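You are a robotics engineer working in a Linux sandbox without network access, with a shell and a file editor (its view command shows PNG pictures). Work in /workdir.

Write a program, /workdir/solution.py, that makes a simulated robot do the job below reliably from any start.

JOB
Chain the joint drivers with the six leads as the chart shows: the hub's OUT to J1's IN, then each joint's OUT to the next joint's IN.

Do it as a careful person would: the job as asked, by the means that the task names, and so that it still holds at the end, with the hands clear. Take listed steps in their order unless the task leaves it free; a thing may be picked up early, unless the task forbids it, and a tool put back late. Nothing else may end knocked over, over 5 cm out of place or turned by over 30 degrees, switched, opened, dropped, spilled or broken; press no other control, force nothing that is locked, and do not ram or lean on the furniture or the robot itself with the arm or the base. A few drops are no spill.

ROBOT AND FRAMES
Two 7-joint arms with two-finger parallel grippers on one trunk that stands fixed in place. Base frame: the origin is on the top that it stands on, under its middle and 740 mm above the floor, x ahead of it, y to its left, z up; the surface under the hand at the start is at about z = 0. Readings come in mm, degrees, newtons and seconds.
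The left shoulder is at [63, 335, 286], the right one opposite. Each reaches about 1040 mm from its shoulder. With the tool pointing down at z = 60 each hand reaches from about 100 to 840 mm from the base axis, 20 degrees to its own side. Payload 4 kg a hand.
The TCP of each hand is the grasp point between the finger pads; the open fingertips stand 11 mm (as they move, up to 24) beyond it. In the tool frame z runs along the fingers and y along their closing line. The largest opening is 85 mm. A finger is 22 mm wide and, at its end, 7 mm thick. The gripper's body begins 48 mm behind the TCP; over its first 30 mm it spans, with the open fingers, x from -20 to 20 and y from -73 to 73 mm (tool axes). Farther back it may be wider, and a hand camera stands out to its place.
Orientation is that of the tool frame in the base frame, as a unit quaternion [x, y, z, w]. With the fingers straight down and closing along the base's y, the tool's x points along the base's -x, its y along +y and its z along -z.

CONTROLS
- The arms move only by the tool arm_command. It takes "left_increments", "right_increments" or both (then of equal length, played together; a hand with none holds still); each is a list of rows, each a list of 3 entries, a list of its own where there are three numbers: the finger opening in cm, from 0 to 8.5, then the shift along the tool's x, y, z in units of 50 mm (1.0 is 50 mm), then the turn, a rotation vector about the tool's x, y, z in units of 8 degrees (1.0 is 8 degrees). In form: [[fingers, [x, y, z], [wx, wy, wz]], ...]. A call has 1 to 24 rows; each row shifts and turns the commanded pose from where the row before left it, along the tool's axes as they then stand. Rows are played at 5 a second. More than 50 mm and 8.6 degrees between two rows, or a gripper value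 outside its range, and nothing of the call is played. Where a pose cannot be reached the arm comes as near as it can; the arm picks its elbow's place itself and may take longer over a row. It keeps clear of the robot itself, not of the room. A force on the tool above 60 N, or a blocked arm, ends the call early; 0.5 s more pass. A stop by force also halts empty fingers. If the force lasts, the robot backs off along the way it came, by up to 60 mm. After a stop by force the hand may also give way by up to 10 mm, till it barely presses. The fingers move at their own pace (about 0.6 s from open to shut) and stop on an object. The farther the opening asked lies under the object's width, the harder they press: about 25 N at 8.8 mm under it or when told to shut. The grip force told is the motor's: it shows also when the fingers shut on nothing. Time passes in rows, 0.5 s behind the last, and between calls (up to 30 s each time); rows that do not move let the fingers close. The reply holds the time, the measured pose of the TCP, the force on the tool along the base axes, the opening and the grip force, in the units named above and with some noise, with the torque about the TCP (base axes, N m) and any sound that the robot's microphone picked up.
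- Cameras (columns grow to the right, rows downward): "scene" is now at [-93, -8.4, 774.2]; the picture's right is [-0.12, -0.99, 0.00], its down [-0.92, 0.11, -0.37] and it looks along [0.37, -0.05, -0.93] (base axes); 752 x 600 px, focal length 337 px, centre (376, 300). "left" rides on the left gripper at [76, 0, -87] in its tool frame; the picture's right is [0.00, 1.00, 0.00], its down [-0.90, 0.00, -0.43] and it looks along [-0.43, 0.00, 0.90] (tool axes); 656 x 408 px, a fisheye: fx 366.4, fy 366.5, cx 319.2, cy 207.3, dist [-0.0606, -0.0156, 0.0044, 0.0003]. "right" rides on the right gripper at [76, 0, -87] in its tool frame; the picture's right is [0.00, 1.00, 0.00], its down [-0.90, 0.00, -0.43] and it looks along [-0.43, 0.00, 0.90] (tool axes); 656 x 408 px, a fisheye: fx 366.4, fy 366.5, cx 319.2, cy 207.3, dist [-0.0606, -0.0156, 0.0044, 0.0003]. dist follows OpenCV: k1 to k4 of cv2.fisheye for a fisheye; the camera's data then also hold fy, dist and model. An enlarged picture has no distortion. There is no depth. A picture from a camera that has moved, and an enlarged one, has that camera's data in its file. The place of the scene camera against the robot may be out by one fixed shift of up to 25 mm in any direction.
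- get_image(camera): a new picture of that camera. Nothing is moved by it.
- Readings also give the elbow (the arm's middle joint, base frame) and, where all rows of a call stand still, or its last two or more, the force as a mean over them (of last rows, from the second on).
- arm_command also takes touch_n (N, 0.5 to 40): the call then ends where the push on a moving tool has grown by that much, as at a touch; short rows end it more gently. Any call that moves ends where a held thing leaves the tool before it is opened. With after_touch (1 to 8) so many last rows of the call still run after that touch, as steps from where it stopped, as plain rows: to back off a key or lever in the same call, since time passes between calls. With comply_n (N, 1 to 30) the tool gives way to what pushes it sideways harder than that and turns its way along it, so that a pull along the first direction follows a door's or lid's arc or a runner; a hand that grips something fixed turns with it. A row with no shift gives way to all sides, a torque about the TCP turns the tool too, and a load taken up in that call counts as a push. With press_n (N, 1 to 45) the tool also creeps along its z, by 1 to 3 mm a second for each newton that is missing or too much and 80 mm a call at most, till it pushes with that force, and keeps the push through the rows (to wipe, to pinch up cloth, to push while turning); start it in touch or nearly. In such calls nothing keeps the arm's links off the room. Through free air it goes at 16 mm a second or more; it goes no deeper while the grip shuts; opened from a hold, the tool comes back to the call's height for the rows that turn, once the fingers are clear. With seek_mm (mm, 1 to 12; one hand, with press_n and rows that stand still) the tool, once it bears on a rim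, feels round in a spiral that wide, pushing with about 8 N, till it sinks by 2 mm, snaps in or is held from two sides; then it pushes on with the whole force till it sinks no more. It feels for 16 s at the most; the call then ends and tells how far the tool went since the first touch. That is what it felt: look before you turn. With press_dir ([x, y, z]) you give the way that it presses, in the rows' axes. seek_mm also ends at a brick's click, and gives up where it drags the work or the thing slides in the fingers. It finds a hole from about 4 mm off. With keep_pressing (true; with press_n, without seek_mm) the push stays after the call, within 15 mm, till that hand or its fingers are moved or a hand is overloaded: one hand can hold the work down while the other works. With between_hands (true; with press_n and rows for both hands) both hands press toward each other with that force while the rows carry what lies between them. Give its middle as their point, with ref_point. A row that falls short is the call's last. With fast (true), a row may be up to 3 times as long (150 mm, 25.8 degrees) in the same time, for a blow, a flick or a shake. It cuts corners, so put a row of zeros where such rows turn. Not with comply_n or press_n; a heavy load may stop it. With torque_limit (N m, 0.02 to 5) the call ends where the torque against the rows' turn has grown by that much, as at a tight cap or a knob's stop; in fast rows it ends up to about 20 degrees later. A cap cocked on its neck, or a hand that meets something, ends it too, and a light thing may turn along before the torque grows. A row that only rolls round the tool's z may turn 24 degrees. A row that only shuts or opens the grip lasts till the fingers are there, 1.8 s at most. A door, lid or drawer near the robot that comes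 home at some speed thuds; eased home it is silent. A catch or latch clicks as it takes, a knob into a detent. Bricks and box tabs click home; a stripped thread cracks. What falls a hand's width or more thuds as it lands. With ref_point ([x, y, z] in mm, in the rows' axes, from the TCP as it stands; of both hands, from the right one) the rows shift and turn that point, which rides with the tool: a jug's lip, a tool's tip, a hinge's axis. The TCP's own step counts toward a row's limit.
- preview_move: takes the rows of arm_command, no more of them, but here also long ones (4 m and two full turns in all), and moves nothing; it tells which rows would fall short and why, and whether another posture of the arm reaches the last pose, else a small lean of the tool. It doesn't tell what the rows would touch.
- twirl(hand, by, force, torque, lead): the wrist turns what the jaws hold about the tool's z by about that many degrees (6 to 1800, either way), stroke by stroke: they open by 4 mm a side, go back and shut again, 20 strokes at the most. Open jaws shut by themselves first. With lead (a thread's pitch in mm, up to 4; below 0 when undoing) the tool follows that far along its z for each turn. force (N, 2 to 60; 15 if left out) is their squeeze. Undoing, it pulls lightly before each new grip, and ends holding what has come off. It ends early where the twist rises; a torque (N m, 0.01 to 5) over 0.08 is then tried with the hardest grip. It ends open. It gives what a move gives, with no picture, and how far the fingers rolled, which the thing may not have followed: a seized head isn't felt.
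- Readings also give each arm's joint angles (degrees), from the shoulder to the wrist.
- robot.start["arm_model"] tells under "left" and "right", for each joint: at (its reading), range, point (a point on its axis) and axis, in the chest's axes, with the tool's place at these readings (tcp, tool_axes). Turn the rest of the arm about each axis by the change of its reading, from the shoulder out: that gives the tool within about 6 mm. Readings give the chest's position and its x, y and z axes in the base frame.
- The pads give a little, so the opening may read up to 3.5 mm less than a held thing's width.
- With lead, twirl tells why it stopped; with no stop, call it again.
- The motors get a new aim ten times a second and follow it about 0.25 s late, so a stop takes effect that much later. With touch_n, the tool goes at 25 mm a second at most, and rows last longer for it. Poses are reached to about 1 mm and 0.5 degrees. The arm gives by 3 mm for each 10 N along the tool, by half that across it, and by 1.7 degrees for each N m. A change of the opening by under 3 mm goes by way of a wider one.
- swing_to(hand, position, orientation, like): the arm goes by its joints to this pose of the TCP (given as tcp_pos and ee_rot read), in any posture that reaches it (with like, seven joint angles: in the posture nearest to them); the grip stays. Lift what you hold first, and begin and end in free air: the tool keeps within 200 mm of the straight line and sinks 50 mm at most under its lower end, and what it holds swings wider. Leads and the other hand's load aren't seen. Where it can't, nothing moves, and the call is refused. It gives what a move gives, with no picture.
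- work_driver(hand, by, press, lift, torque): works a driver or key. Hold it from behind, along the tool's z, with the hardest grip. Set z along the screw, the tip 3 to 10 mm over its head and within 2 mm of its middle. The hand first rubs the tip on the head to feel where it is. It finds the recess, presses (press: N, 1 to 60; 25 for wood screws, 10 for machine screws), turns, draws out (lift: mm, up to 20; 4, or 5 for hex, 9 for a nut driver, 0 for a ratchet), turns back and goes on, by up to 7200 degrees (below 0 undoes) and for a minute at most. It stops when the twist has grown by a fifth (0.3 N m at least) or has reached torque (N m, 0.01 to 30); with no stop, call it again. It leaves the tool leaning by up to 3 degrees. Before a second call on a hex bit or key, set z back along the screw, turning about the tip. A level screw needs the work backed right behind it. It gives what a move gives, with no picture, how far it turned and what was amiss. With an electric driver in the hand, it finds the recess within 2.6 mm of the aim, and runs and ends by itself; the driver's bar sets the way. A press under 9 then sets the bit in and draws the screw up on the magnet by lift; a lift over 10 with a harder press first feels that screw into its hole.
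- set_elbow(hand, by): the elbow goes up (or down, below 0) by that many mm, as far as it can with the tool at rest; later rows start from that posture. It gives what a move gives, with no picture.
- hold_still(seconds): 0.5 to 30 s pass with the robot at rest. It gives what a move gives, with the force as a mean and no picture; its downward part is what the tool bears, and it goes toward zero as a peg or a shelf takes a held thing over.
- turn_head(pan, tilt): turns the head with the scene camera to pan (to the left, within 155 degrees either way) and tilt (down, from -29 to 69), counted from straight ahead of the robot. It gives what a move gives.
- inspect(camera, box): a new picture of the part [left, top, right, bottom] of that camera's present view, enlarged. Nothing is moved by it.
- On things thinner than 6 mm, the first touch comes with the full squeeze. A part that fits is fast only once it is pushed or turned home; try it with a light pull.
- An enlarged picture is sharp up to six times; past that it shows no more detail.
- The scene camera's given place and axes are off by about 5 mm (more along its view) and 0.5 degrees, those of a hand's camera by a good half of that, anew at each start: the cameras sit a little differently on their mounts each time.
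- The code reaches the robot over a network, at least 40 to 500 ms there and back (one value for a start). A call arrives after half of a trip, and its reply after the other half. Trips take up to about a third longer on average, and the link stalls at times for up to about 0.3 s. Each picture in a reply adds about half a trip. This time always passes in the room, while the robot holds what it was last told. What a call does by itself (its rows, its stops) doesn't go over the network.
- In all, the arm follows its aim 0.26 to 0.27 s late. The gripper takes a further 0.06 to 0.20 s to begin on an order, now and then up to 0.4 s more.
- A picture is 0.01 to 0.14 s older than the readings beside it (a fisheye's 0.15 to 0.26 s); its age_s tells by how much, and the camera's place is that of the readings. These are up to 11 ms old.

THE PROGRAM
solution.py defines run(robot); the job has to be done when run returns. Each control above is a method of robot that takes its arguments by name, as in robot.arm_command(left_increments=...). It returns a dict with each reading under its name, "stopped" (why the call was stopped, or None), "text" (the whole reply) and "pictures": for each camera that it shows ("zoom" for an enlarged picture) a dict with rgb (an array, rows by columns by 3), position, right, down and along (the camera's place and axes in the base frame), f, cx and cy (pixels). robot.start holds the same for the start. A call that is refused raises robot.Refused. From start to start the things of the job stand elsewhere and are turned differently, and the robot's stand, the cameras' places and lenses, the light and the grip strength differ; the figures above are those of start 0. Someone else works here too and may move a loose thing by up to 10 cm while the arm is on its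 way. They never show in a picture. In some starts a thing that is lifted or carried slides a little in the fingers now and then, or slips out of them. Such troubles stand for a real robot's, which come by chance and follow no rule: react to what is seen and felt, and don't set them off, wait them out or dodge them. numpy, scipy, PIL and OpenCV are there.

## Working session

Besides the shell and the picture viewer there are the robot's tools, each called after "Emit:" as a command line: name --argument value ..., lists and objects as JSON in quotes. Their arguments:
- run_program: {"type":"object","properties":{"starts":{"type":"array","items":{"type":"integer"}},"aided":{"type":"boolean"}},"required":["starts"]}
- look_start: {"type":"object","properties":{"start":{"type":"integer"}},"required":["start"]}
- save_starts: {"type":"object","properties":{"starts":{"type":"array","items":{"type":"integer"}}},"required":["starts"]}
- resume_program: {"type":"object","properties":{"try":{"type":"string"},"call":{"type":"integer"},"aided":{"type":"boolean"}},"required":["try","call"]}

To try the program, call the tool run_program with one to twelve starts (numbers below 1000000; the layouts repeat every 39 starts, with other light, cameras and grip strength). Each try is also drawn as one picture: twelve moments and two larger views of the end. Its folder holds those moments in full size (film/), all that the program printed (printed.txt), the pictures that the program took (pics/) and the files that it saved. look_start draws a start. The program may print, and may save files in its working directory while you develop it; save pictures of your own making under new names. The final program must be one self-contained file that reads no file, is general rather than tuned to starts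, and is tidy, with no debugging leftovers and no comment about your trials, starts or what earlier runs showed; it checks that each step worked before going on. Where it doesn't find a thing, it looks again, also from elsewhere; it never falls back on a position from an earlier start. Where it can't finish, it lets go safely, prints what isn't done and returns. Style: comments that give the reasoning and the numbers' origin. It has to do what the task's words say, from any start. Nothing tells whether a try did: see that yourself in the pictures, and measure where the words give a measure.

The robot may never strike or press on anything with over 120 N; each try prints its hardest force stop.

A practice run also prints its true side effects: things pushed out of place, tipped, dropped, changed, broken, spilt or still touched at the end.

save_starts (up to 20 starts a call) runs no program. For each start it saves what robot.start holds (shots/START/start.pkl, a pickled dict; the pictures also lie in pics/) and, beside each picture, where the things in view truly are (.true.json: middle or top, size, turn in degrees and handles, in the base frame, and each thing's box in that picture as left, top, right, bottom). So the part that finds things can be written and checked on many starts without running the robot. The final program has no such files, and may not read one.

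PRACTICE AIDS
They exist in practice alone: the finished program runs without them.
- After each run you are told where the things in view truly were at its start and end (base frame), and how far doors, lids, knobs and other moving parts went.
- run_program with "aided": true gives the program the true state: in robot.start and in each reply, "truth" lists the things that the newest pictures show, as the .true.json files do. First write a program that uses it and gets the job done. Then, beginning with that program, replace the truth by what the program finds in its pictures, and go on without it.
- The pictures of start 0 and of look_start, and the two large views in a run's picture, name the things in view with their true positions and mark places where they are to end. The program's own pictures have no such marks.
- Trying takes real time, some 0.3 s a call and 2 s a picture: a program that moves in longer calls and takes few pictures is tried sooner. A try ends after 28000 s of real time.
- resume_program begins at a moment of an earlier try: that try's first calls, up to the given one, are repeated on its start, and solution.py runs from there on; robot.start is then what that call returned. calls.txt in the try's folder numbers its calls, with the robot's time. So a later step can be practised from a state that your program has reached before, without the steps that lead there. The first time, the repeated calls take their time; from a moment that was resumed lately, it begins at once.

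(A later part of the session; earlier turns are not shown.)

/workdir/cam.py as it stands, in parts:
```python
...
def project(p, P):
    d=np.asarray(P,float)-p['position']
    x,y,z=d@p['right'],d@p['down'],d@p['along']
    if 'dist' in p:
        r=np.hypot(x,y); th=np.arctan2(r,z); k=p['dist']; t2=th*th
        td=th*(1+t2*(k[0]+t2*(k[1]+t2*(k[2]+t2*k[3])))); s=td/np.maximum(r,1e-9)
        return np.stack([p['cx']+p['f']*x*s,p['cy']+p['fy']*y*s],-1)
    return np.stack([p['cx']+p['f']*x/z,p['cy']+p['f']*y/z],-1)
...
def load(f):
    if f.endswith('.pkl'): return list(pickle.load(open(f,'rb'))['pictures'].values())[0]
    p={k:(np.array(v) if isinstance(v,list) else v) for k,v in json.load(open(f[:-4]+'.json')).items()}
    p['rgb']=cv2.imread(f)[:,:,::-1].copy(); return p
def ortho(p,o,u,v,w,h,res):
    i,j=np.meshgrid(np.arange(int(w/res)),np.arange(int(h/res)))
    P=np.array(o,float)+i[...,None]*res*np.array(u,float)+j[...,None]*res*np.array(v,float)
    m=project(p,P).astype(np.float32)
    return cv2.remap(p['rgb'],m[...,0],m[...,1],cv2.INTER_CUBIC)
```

View /workdir/tmp/a.png

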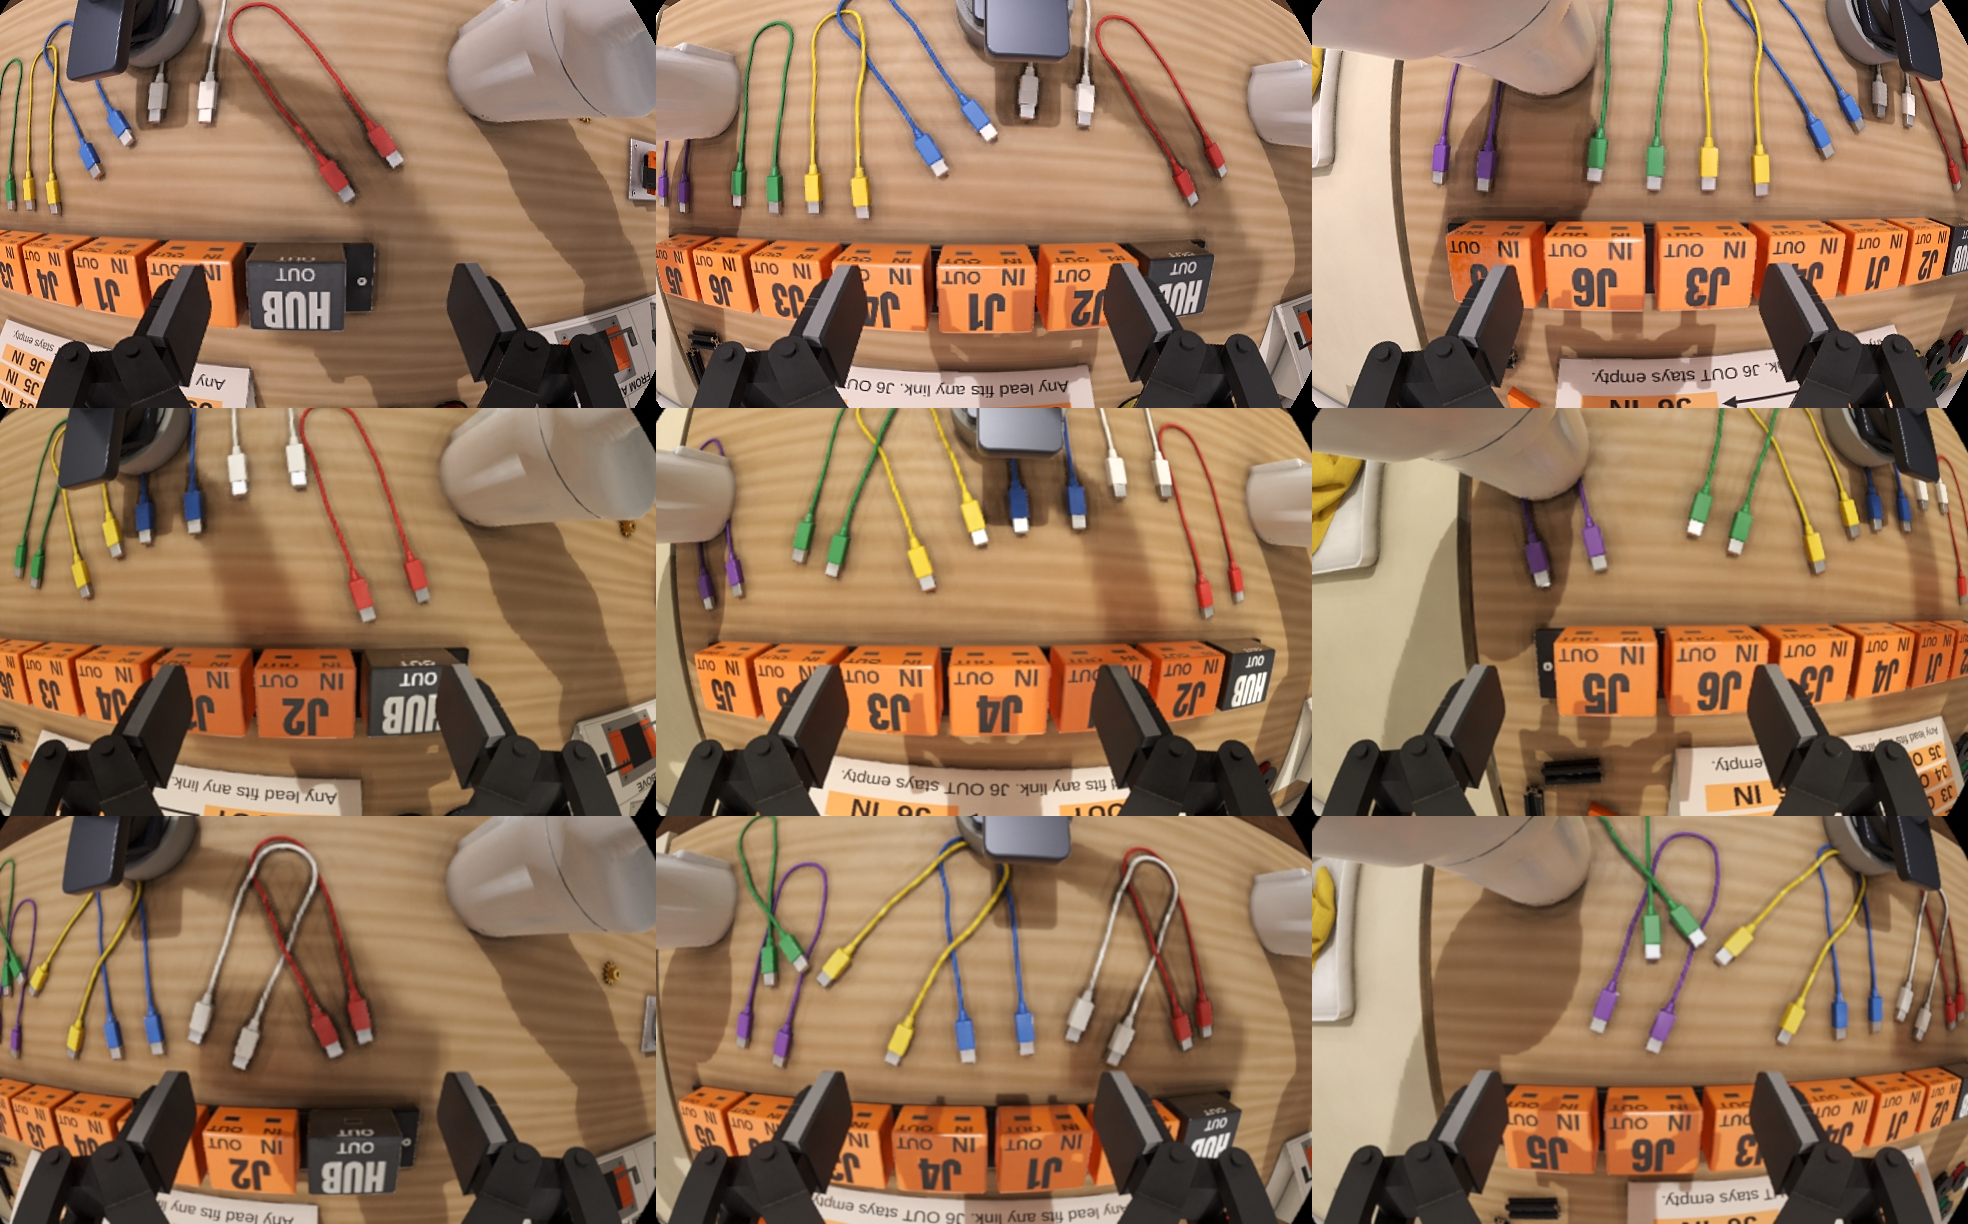

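View /workdir/tmp/b.png

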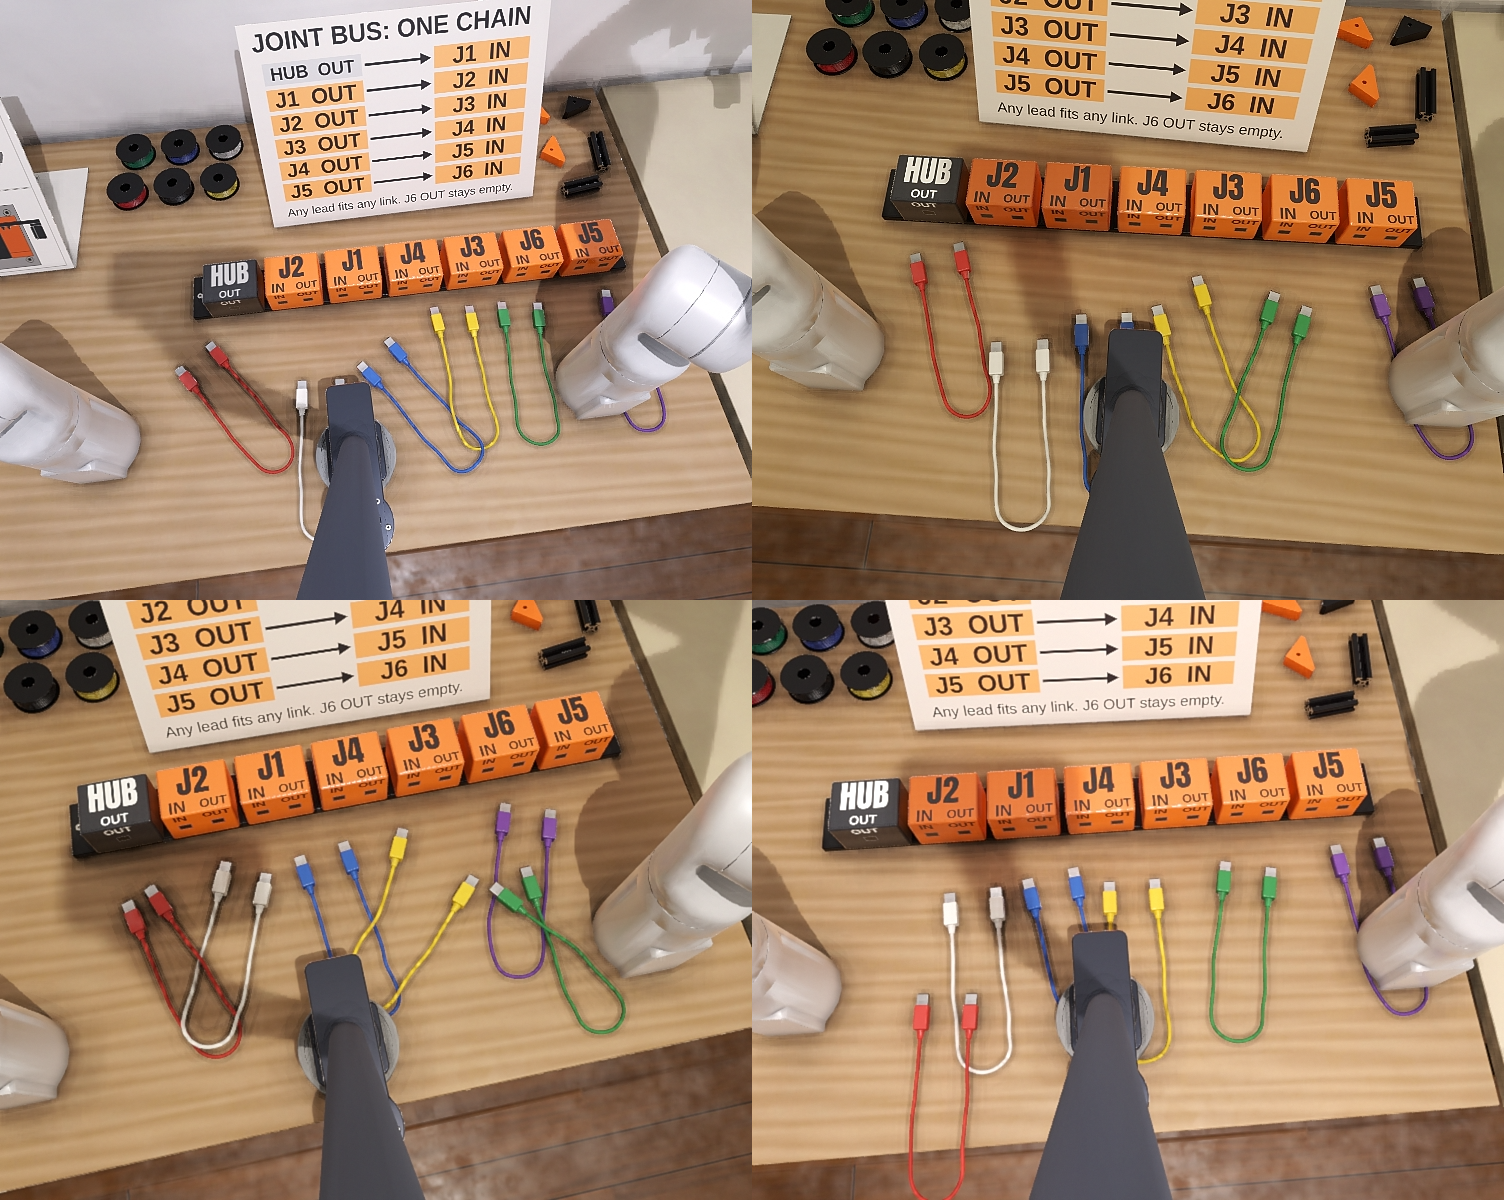

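```bash
cd /workdir; python3 -c "
import pickle,json
r=pickle.load(open('runs/009_start21/l1.pkl','rb'))
print(r.keys()); print(r['text'][:600])
for t in r['truth']: print(t)
s=pickle.load(open('shots/0/start.pkl','rb'))
print(s.keys())
print(json.dumps(s['arm_model'],default=lambda a:a.tolist())[:2500])
"; cat shots/21/pics/000_scene.true.json | head -c 1500; ls runs/009_start21/pics; cat runs/009_start21/calls.txt | cut -c1-200
```

```text
dict_keys(['stopped', 'text', 'taken', 'truth', 'pictures'])
taken
{'name': 'red lead', 'centre': [62.0, 138.0, 3.0], 'corners': [[-2.0, 111.0, 2.0], [16.0, 83.0, 2.0], [145.0, 166.0, 7.0], [114.0, 208.0, 7.0]], 'top_z': 7.0}
{'name': 'red plug', 'centre': [132.0, 221.0, 7.0], 'size': [15.0, 13.0, 48.0], 'yaw': -54.0, 'tilt': 90, 'foot_top_z': [0.0, 13.0]}
{'name': 'red plug', 'centre': [162.0, 179.0, 7.0], 'size': [15.0, 13.0, 48.0], 'yaw': -54.0, 'tilt': 90, 'foot_top_z': [0.0, 13.0]}
{'name': 'white lead', 'centre': [-19.0, 47.0, 3.0], 'corners': [[-82.0, 29.0, 2.0], [62.0, 15.0, 7.0], [66.0, 67.0, 7.0], [-80.0, 71.0, 2.0]], 'top_z': 7.0}
{'name': 'white plug', 'centre': [88.0, 65.0, 7.0], 'size': [15.0, 13.0, 48.0], 'yaw': -95.0, 'tilt': 90, 'foot_top_z': [0.0, 13.0]}
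{'name': 'white plug', 'centre': [84.0, 14.0, 7.0], 'size': [15.0, 13.0, 48.0], 'yaw': -95.0, 'tilt': 90, 'foot_top_z': [0.0, 13.0]}
{'name': 'blue lead', 'centre': [34.0, -111.0, 4.0], 'corners': [[-32.0, -131.0, 4.0], [-9.0, -165.0, 6.0], [118.0, -84.0, 7.0], [89.0, -44.0, 7.0]], 'top_z': 7.0}
{'name': 'blue plug', 'centre': [106.0, -31.0, 7.0], 'size': [15.0, 13.0, 48.0], 'yaw': -53.0, 'tilt': 90, 'foot_top_z': [0.0, 13.0]}
{'name': 'blue plug', 'centre': [136.0, -73.0, 7.0], 'size': [15.0, 13.0, 48.0], 'yaw': -58.0, 'tilt': 90, 'foot_top_z': [0.0, 13.0]}
{'name': 'yellow lead', 'centre': [66.0, -163.0, 4.0], 'corners': [[0.0, -146.0, 4.0], [2.0, -185.0, 2.0], [146.0, -186.0, 7.0], [151.0, -138.0, 7.0]], 'top_z': 7.0}
{'name': 'yellow plug', 'centre': [173.0, -137.0, 7.0], 'size': [15.0, 13.0, 48.0], 'yaw': -86.0, 'tilt': 90, 'foot_top_z': [0.0, 13.0]}
{'name': 'yellow plug', 'centre': [168.0, -186.0, 7.0], 'size': [15.0, 13.0, 48.0], 'yaw': -91.0, 'tilt': 90, 'foot_top_z': [0.0, 13.0]}
{'name': 'green lead', 'centre': [60.0, -249.0, 3.0], 'corners': [[-4.0, -265.0, 2.0], [139.0, -280.0, 7.0], [147.0, -232.0, 7.0], [0.0, -224.0, 2.0]], 'top_z': 7.0}
{'name': 'green plug', 'centre': [168.0, -233.0, 7.0], 'size': [15.0, 13.0, 48.0], 'yaw': -93.0, 'tilt': 90, 'foot_top_z': [0.0, 13.0]}
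{'name': 'green plug', 'centre': [161.0, -284.0, 7.0], 'size': [15.0, 13.0, 48.0], 'yaw': -98.0, 'tilt': 90, 'foot_top_z': [0.0, 13.0]}
{'name': 'purple lead', 'centre': [60.0, -397.0, 3.0], 'corners': [[-7.0, -407.0, 2.0], [139.0, -436.0, 7.0], [147.0, -385.0, 7.0], [-3.0, -371.0, 2.0]], 'top_z': 7.0}
dict_keys(['stopped', 'text', 't', 'left_tcp_pos', 'left_ee_rot', 'left_contact_force', 'left_ft_torque', 'left_grip_width', 'left_finger_force', 'left_joint angles', 'left_elbow', 'right_tcp_pos', 'right_ee_rot', 'right_contact_force', 'right_ft_torque', 'right_grip_width', 'right_finger_force', 'right_joint angles', 'right_elbow', 'chest position', 'chest axes', 'head pan, tilt', 'pictures', 'arm_model'])
{"left": {"at": [28.02, 41.32, -15.37, 51.28, 10.08, 88.44, 140.01], "range": [[-175.0, 175.0], [-126.0, 126.0], [-175.0, 175.0], [2.0, 145.0], [-175.0, 175.0], [-117.0, 117.0], [-175.0, 175.0]], "point": [[60.0, 330.0, -128.3], [62.5, 334.7, 0.0], [188.1, 275.1, 158.0], [306.8, 205.0, 317.2], [462.4, 66.4, 312.6], [543.5, -1.8, 309.8], [543.4, -1.9, 142.3]], "axis": [[0.0, 0.0, -1.0], [0.4698, 0.8828, 0.0], [0.5829, -0.3102, 0.751], [0.6287, 0.7577, -0.175], [0.7662, -0.642, -0.027], [0.6423, 0.7665, 0.0], [0.0002, -0.0001, -1.0]], "slides": [false, false, false, false, false, false, false], "tcp": [543.4, -2.0, 0.3], "tool_axes": [[-1.0, -0.0005, -0.0002], [-0.0005, 1.0, -0.0002], [0.0002, -0.0001, -1.0]]}, "right": {"at": [45.5, 18.23, 80.33, 89.37, -17.98, 87.52, -144.84], "range": [[-175.0, 175.0], [-126.0, 126.0], [-175.0, 175.0], [2.0, 145.0], [-175.0, 175.0], [-117.0, 117.0], [-175.0, 175.0]], "point": [[60.0, -330.0, -128.3], [63.8, -333.8, 0.0], [114.5, -291.3, 199.9], [164.1, -239.4, 397.7], [337.8, -354.1, 387.0], [424.5, -414.9, 382.5], [424.8, -414.8, 215.1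]], "axis": [[0.0, 0.0, 1.0], [-0.7132, 0.701, 0.0], [-0.2193, -0.2231, -0.9498], [0.5365, 0.7856, -0.3084], [-0.8173, 0.5747, 0.0421], [0.5752, 0.818, 0.0], [-0.001, 0.0007, 1.0]], "slides": [false, false, false, false, false, false, false], "tcp": [424.9, -414.9, 73.0], "tool_axes": [[-1.0, -0.0008, -0.001], [-0.0008, 1.0, -0.0007], [0.001, -0.0007, -1.0]]}}
{"time_s": 0.0, "things": [{"name": "red lead", "centre": [62.0, 138.0, 3.0], "corners": [[-2.0, 111.0, 2.0], [16.0, 83.0, 2.0], [145.0, 166.0, 7.0], [114.0, 208.0, 7.0]], "top_z": 7.0, "box": [285, 356, 337, 412]}, {"name": "red plug", "centre": [132.0, 221.0, 7.0], "size": [15.0, 13.0, 48.0], "yaw": -54.0, "tilt": 90, "foot_top_z": [0.0, 13.0], "box": [273, 355, 286, 370]}, {"name": "red plug", "centre": [162.0, 179.0, 7.0], "size": [15.0, 13.0, 48.0], "yaw": -54.0, "tilt": 90, "foot_top_z": [0.0, 13.0], "box": [289, 342, 303, 356]}, {"name": "white lead", "centre": [-19.0, 47.0, 3.0], "corners": [[-82.0, 29.0, 2.0], [62.0, 15.0, 7.0], [66.0, 67.0, 7.0], [-80.0, 71.0, 2.0]], "top_z": 7.0, "box": [339, 381, 347, 448]}, {"name": "white plug", "centre": [88.0, 65.0, 7.0], "size": [15.0, 13.0, 48.0], "yaw": -95.0, "tilt": 90, "foot_top_z": [0.0, 13.0], "box": [337, 362, 344, 381]}, {"name": "white plug", "centre": [84.0, 14.0, 7.0], "size": [15.0, 13.0, 48.0], "yaw": -95.0, "tilt": 90, "foot_top_z": [0.0, 13.0]}, {"name": "blue lead", "centre": [34.0, -111.0, 4.0], "corners": [[-32.0, -131.0, 4.0], [-9.0, -165.0, 6.0], [118.0, -84.0, 7.0], [89.0, -44.0, 7.0]], "top_z": 7.0, "box": [383, 354, 438, 412]}, {"name": "blue plug", "centre": [106.0, -31.0, 7.0], "size": [15.0, 13.0, 48.0], "yaw": -53.0, "tilt": 90, "foot_top_z": [0.0, 13.0], "box": [370, 352, 384, 368]}, {"name": "blue plug", "centre": [136.0, -73.0, 7.0],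 "size": [15.0, 13.0, 48.0], "yaw": -58.0, "tilt": 90, "foot_to000_left.json
000_left.png
000_right.json
000_right.png
000_scene.json
000_scene.png
007_zoom.json
007_zoom.png
011_left.json
011_left.png
013_left.json
013_left.png
014_zoom.json
014_zoom.png
017_left.json
017_left.png
018_zoom.json
018_zoom.png
1 1.4 s arm_command
2 5.8 s swing_to
3 7.0 s arm_command
4 21.5 s swing_to
5 21.6 s inspect
6 27.0 s swing_to
7 28.6 s arm_command
8 28.7 s get_image
9 31.1 s arm_command
10 31.2 s get_image
11 31.4 s inspect
12 34.1 s arm_command
13 34.2 s get_image
14 34.4 s inspect
```

```bash
mkdir -p /workdir/src && cd /workdir && cat > tmp/t_row.py <<'EOF'
import sys; sys.path.insert(0,'/workdir')
from cam import *
import glob
def chroma(rgb):
    L=np.log(rgb.astype(np.float32)+6); return np.stack([L[...,0]-L[...,1],L[...,2]-L[...,1]],-1),L.mean(-1)
rows=[]
for d in sorted(glob.glob('runs/009_start*')):
    p=load(d+'/s0.pkl')
    im=ortho(p,[420,350,68],[0,-1,0],[-1,0,0],850,260,1.0)
    c,l=chroma(im)
    w=ortho(p,[200,300,0],[0,-1,0],[-1,0,0],600,200,2.0); cw,lw=chroma(w)
    ref=np.median(cw.reshape(-1,2),0)
    c-=ref
    m=(c[...,0]>0.2)&(c[...,1]<-0.2)
    print(d,ref.round(2),np.percentile(c[m],[5,50,95],axis=0).round(2).tolist())
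    rows.append(np.hstack([im[:,:,::-1],np.dstack([m*255]*3).astype(np.uint8)]))
cv2.imwrite('tmp/a.png',np.vstack(rows[:6]))
EOF
python3 tmp/t_row.py
```

```text
runs/009_start1 [ 0.21 -0.26] [[0.25, -1.06], [0.33, -0.42], [0.83, -0.23]]
runs/009_start13 [ 0.16 -0.23] [[0.28, -0.98], [0.43, -0.48], [0.92, -0.24]]
runs/009_start18 [ 0.19 -0.33] [[0.24, -1.26], [0.35, -0.36], [0.94, -0.23]]
runs/009_start21 [ 0.18 -0.2 ] [[0.24, -1.09], [0.37, -0.4], [0.97, -0.24]]
runs/009_start25 [ 0.17 -0.23] [[0.22, -1.09], [0.35, -0.32], [0.86, -0.22]]
runs/009_start27 [ 0.16 -0.31] [[0.25, -1.04], [0.37, -0.39], [0.82, -0.23]]
runs/009_start31 [ 0.22 -0.33] [[0.24, -1.1], [0.32, -0.38], [0.82, -0.23]]
runs/009_start33 [ 0.16 -0.28] [[0.25, -1.28], [0.46, -0.65], [0.96, -0.24]]
runs/009_start35 [ 0.18 -0.2 ] [[0.25, -1.1], [0.38, -0.39], [0.91, -0.23]]
runs/009_start36 [ 0.14 -0.24] [[0.22, -1.05], [0.31, -0.33], [0.83, -0.23]]
runs/009_start8 [ 0.23 -0.39] [[0.27, -1.08], [0.42, -0.41], [0.96, -0.24]]
runs/009_start9 [ 0.21 -0.27] [[0.26, -1.07], [0.44, -0.42], [0.9, -0.23]]
```

View /workdir/tmp/a.png

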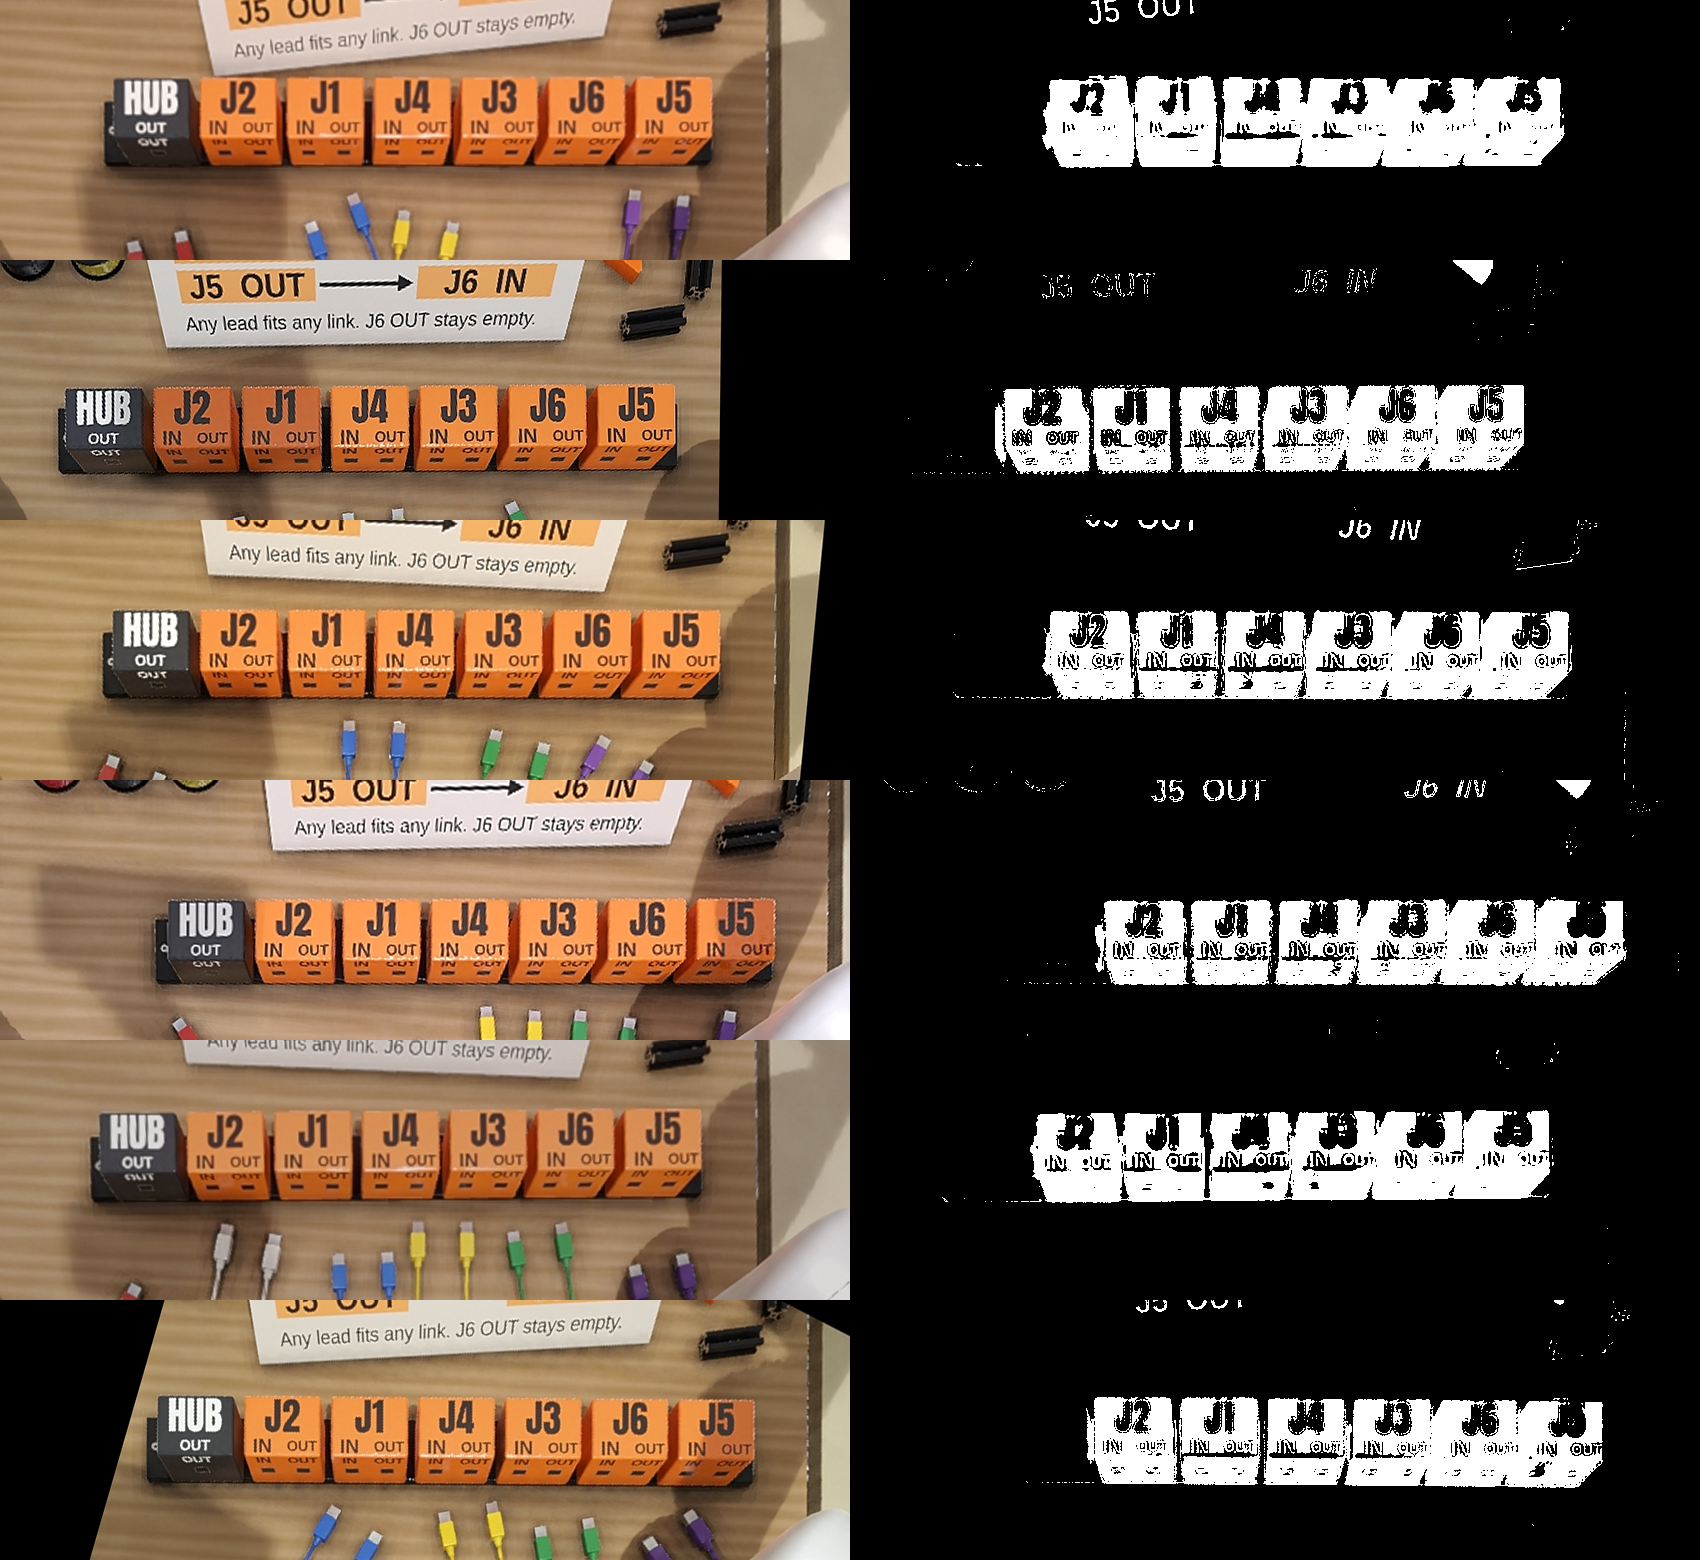

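```bash
cd /workdir && cat > tmp/t_row2.py <<'EOF'
import sys; sys.path.insert(0,'/workdir')
from cam import *
import glob
def chroma(rgb):
    L=np.log(rgb.astype(np.float32)+6); return np.stack([L[...,0]-L[...,1],L[...,2]-L[...,1]],-1),L.mean(-1)
acc=[]
for d in sorted(glob.glob('runs/009_start*')):
    p=load(d+'/s0.pkl')
    im=ortho(p,[480,480,68],[0,-1,0],[-1,0,0],1040,400,1.0)
    c,l=chroma(im)
    w=ortho(p,[200,300,0],[0,-1,0],[-1,0,0],600,200,2.0); cw,lw=chroma(w)
    ref=np.median(cw.reshape(-1,2),0)
    c-=ref
    m=((c[...,0]>0.16)&(c[...,1]<-0.16)).astype(np.uint8)
    m=cv2.morphologyEx(m,cv2.MORPH_OPEN,np.ones((3,3)))
    m=cv2.morphologyEx(m,cv2.MORPH_CLOSE,np.ones((1,45)))
    m=cv2.morphologyEx(m,cv2.MORPH_OPEN,np.ones((21,21)))
    n,lab,st,_=cv2.connectedComponentsWithStats(m)
    k=1+np.argmax(st[1:,4]); 
    cols=np.nonzero((lab==k).any(0))[0]; top=(lab==k).argmax(0)[cols]
    a,b=np.polyfit(cols[10:-10],top[10:-10],1)
    strip=[u for u in cols if lab[int(a*u+b+12),u]==k]
    u0,u1=strip[0],strip[-1]
    uc=(u0+u1)/2
    print(d,st[k],'yaw',np.degrees(a).round(2),'len',u1-u0+1,'back',480-(a*uc+b),'yc',480-uc)
    cells=[]
    for i in range(6):
        u=uc+(i-2.5)*(u1-u0+1-76)/5
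        g=cv2.getRectSubPix(im[...,0],(60,44),(u,a*u+b+21)).astype(np.float32)
        cells.append(g/np.percentile(g,80))
    acc.append(np.hstack(cells))
acc=np.array(acc); np.save('tmp/cells.npy',acc)
cv2.imwrite('tmp/a.png',cv2.resize(np.clip(np.vstack(list(acc)+[acc.mean(0)])*220,0,255),None,fx=2,fy=2))
EOF
python3 tmp/t_row2.py
```

```text
runs/009_start1 [  326   135   514    93 45531] yaw 0.08 len 510 back 343.23808313319364 yc -104.5
runs/009_start13 [  275   185   529    89 44261] yaw -0.53 len 519 back 293.7735749560254 yc -64.0
runs/009_start18 [  325   150   523    90 44986] yaw 0.03 len 518 back 329.2092488231303 yc -108.5
runs/009_start21 [  377   179   526    87 43718] yaw -0.03 len 518 back 300.06951117030917 yc -163.5
runs/009_start25 [  313   129   517    94 45299] yaw -0.43 len 513 back 348.8666402808612 yc -92.0
runs/009_start27 [  367   157   515    91 43053] yaw 0.57 len 508 back 321.2338899310462 yc -147.5
runs/009_start31 [  331   151   515    90 43253] yaw -0.47 len 507 back 327.17244905632003 yc -112.0
runs/009_start33 [  321   213   482    30 13449] yaw 0.26 len 482 back 265.4870129870131 yc -81.5
runs/009_start35 [  343   206   512    83 40712] yaw -0.16 len 502 back 272.3511032319108 yc -123.5
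runs/009_start36 [  299   144   520    89 44697] yaw 0.2 len 512 back 335.42987143148576 yc -82.5
runs/009_start8 [  266   177   524    89 43847] yaw -0.43 len 514 back 301.7318386553226 yc -52.5
runs/009_start9 [  265   179   522    86 42306] yaw 0.07 len 512 back 300.12299595086404 yc -50.5[ WARN:0@1.282] global loadsave.cpp:1063 imwrite_ Unsupported depth image for selected encoder is fallbacked to CV_8U.
```

View /workdir/tmp/a.png

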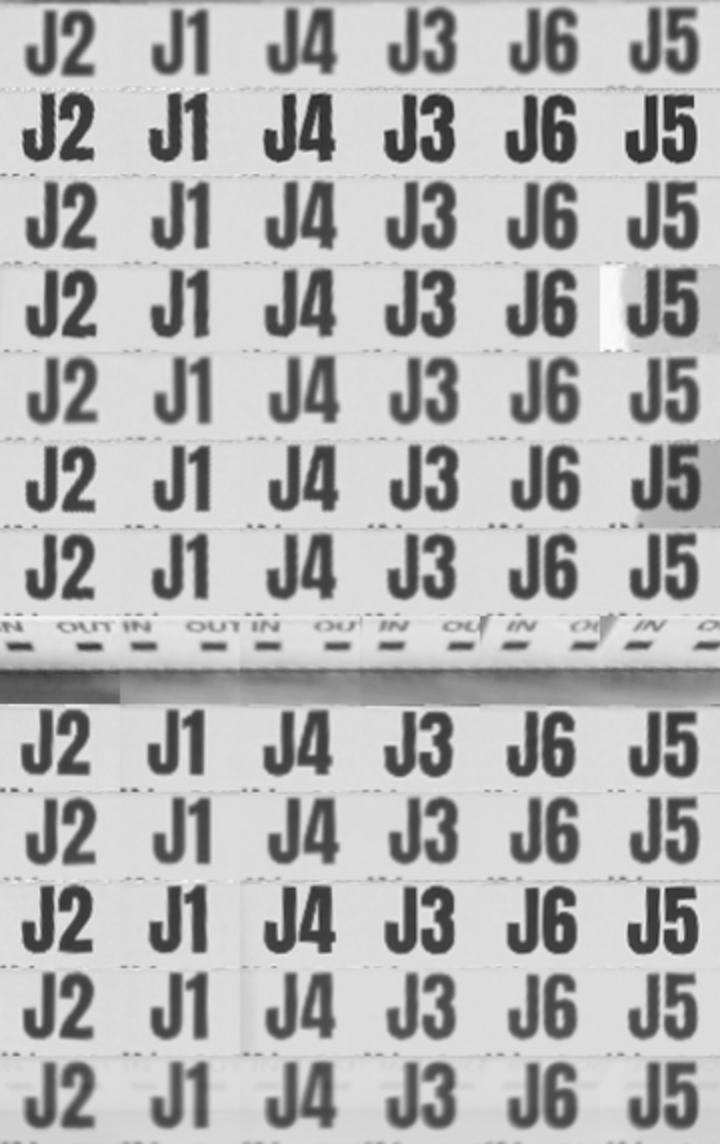

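```bash
cd /workdir && cat > tmp/t_gl.py <<'EOF'
import sys; sys.path.insert(0,'/workdir')
from cam import *
p=load('runs/009_start8/s0.pkl')
print(p['position'])
im=ortho(p,[310,300,68],[0,-1,0],[-1,0,0],640,70,0.5)
cv2.imwrite('tmp/a.png',im[:,:,::-1])
acc=np.load('tmp/cells.npy'); good=[0,1,2,4,6,8,9,10,11]
ref=acc[10]
out=[]
for i in range(6):
    T=ref[2:40,i*60+8:i*60+52].astype(np.float32); s=0
    for g in good:
        C=acc[g][:,i*60:i*60+60].astype(np.float32)
        r=cv2.matchTemplate(C,T,cv2.TM_CCOEFF_NORMED); v,u=np.unravel_index(r.argmax(),r.shape)
        s=s+C[v:v+38,u:u+44]
    s/=len(good); ys,xs=np.nonzero(s<0.65)
    print(xs.min(),xs.max(),ys.min(),ys.max())
    s=s[ys.min():ys.min()+34,xs.min():xs.min()+36]
    out.append(cv2.resize(s,(18,17),interpolation=cv2.INTER_AREA)<0.66)
for r in range(17): print('  '.join(''.join('#' if v else '.' for v in o[r]) for o in out))
g=im[...,0].astype(np.float32)[:, :200]
ys,xs=np.nonzero(g[24:90,30:170]>170); print(xs.min()+30,xs.max()+30,ys.min()+24,ys.max()+24)
h=g[ys.min()+24:ys.min()+24+68,xs.min()+30:xs.min()+30+112]
for r in cv2.resize(h,(28,17),interpolation=cv2.INTER_AREA)>150: print(''.join('#' if v else '.' for v in r))
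EOF
python3 tmp/t_gl.py
```

```text
[-93.9   4.3 773.4]
3 37 1 33
7 34 1 33
4 38 1 33
5 38 2 34
6 39 2 34
6 40 2 34
.....###...#####..  .....###...###....  .....###....#####.  .....###..#####...  .....##....####...  .....###.########.
.....###..#######.  .....###..####....  .....###...######.  ....####.#######..  .....###..######..  .....###.########.
.....###..#######.  .....###.#####....  .....###...######.  ....####.########.  .....###.########.  .....###.########.
.....###.####.####  .....###.#####....  .....###...######.  .....###.###..###.  .....###.###..###.  .....###.###......
.....###.####.####  .....###..####....  .....###...######.  .....###.##...###.  .....###.###..##..  .....###.###......
.....###.####.####  .....###...###....  .....###..#######.  .....###.....####.  .....###.###......  .....###.#######..
.....###......###.  .....###...###....  .....###..###.###.  .....###....####..  .....###.######...  .....###.########.
.....###......###.  .....###...###....  .....###..##..###.  .....###....####..  .....###.#######..  .....###.####.###.
.....###.....####.  .....###...###....  .....###..##..###.  .....###....#####.  .....###.########.  .....###..#...###.
###..###....####..  ###..###...###....  ###..###.###..###.  ###..###.....####.  ###..###.###..###.  ###..###......###.
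###..###....###...  ###..###...###....  ###..###.###..###.  ###..###.###..###.  ###..###.###..###.  ###..###.###..###.
###..###...###....  ###..###...###....  ###..###.########.  ###..###.###..###.  ###..###.###..###.  ###..###.###..###.
###..###..####....  ###..###...###....  ###..###.#########  ###.####.###..###.  ###..###.###..###.  ###..###.###..###.
########..####.#..  ###.####...###....  ########.#########  ########.########.  #######..########.  ########.########.
.#######.#########  #######....###....  .#######.....####.  #######..#######..  #######..#######..  .######..########.
.######..########.  .######....###....  .######.......###.  .#####....######..  .#####....######..  .######...######..
...##.....#####...  ...##......##.....  ...##.........##..  ..................  ..................  ..................
36 141 24 89
###..###..##..###..######...
####.###.###..###..#######..
###..###.####.###..#######..
###..###.####.###..###.###..
###..###.###..###.####.###..
###..###.####.###..###.###..
########.####.###..#######..
########.####.###..######...
########.####.###..#######..
####.###.####.###..###.###..
###..###.####.###..###.###..
####.###.###..###..###.####.
####.###.####.###..###.####.
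###..###.####.###..###.###..
###..###..#######..#######..
####.###..#######..#######..
###..###...#####...######...
```

View /workdir/tmp/a.png

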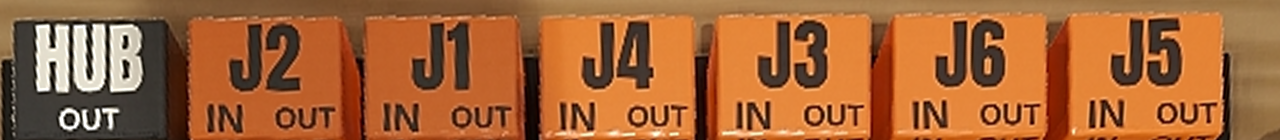

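View /workdir/runs/009_start33/s0.png

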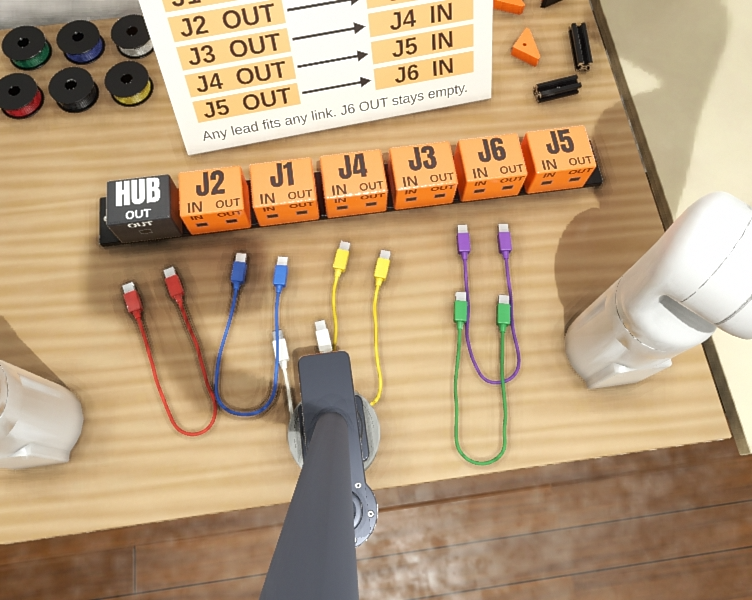

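```bash
cd /workdir && cat > tmp/t_col.py <<'EOF'
import sys; sys.path.insert(0,'/workdir')
from cam import *
import glob
def chroma(rgb):
    L=np.log(rgb.astype(np.float32)+6); return np.stack([L[...,0]-L[...,1],L[...,2]-L[...,1],L.mean(-1)],-1)
S=300; W=np.full((900,900,3),255,np.uint8)
def px(c): return (int(450+c[0]*S),int(450-c[1]*S))
col={'red':(0,0,255),'white':(120,120,120),'blue':(255,0,0),'yellow':(0,200,220),'green':(0,160,0),'purple':(200,0,160)}
data={k:[] for k in col}
for d in sorted(glob.glob('runs/009_start*')):
  for n in ('l0','l1','l2'):
    r=pickle.load(open(f'{d}/{n}.pkl','rb')); p=r['pictures']['left']
    y=p['position'][1]
    w=chroma(ortho(p,[190,y+180,0],[0,-1,0],[-1,0,0],360,130,2.0)).reshape(-1,3); ref=np.median(w,0)
    for c in (w-ref)[::97]: cv2.circle(W,px(c),1,(150,190,220),-1)
    for t in r['truth']:
        if t['name'].endswith('plug'):
            c=np.array(t['centre']); 
            if abs(c[1]-y)>200: continue
            uv=project(p,c+[0,0,3])
            if not(5<uv[0]<650 and 5<uv[1]<250): continue
            v=np.median(chroma(cv2.getRectSubPix(p['rgb'],(3,3),tuple(uv))).reshape(-1,3),0)-ref
            k=t['name'].split()[0]; data[k].append(v); cv2.circle(W,px(v),3,col[k],-1)
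    if n=='l2':
        f=chroma(ortho(p,[240,-200,10],[0,-1,0],[-1,0,0],250,200,1.0))-ref
        m=cv2.erode(((f[...,0]>0.0)&(f[...,1]>0.45)).astype(np.uint8),np.ones((7,7)))
        n_,lab,st,ce=cv2.connectedComponentsWithStats(m)
        for k in range(1,n_):
            v=np.median(f[lab==k],0); data['purple'].append(v); cv2.circle(W,px(v),3,col['purple'],-1)
for k,v in data.items(): print(k,len(v),np.percentile(v,[2,50,98],axis=0).round(2).tolist())
cv2.line(W,(450,0),(450,900),(0,0,0)); cv2.line(W,(0,450),(900,450),(0,0,0))
cv2.imwrite('tmp/a.png',W)
EOF
python3 tmp/t_col.py
```

```text
red 28 [[0.33, 0.14, -0.56], [0.72, 0.19, -0.41], [0.85, 0.22, 0.08]]
white 47 [[-0.25, 0.18, 0.02], [-0.16, 0.24, 0.43], [-0.11, 0.35, 0.71]]
blue 43 [[-0.67, 0.6, -0.68], [-0.58, 0.73, -0.16], [-0.43, 0.89, 0.07]]
yellow 45 [[-0.13, -0.73, 0.06], [-0.09, -0.56, 0.15], [-0.06, -0.3, 0.29]]
green 43 [[-0.87, -0.27, -0.58], [-0.74, -0.15, -0.16], [-0.54, -0.05, 0.0]]
purple 24 [[0.1, 0.74, -0.58], [0.22, 0.86, -0.16], [0.3, 0.97, 0.04]]
```

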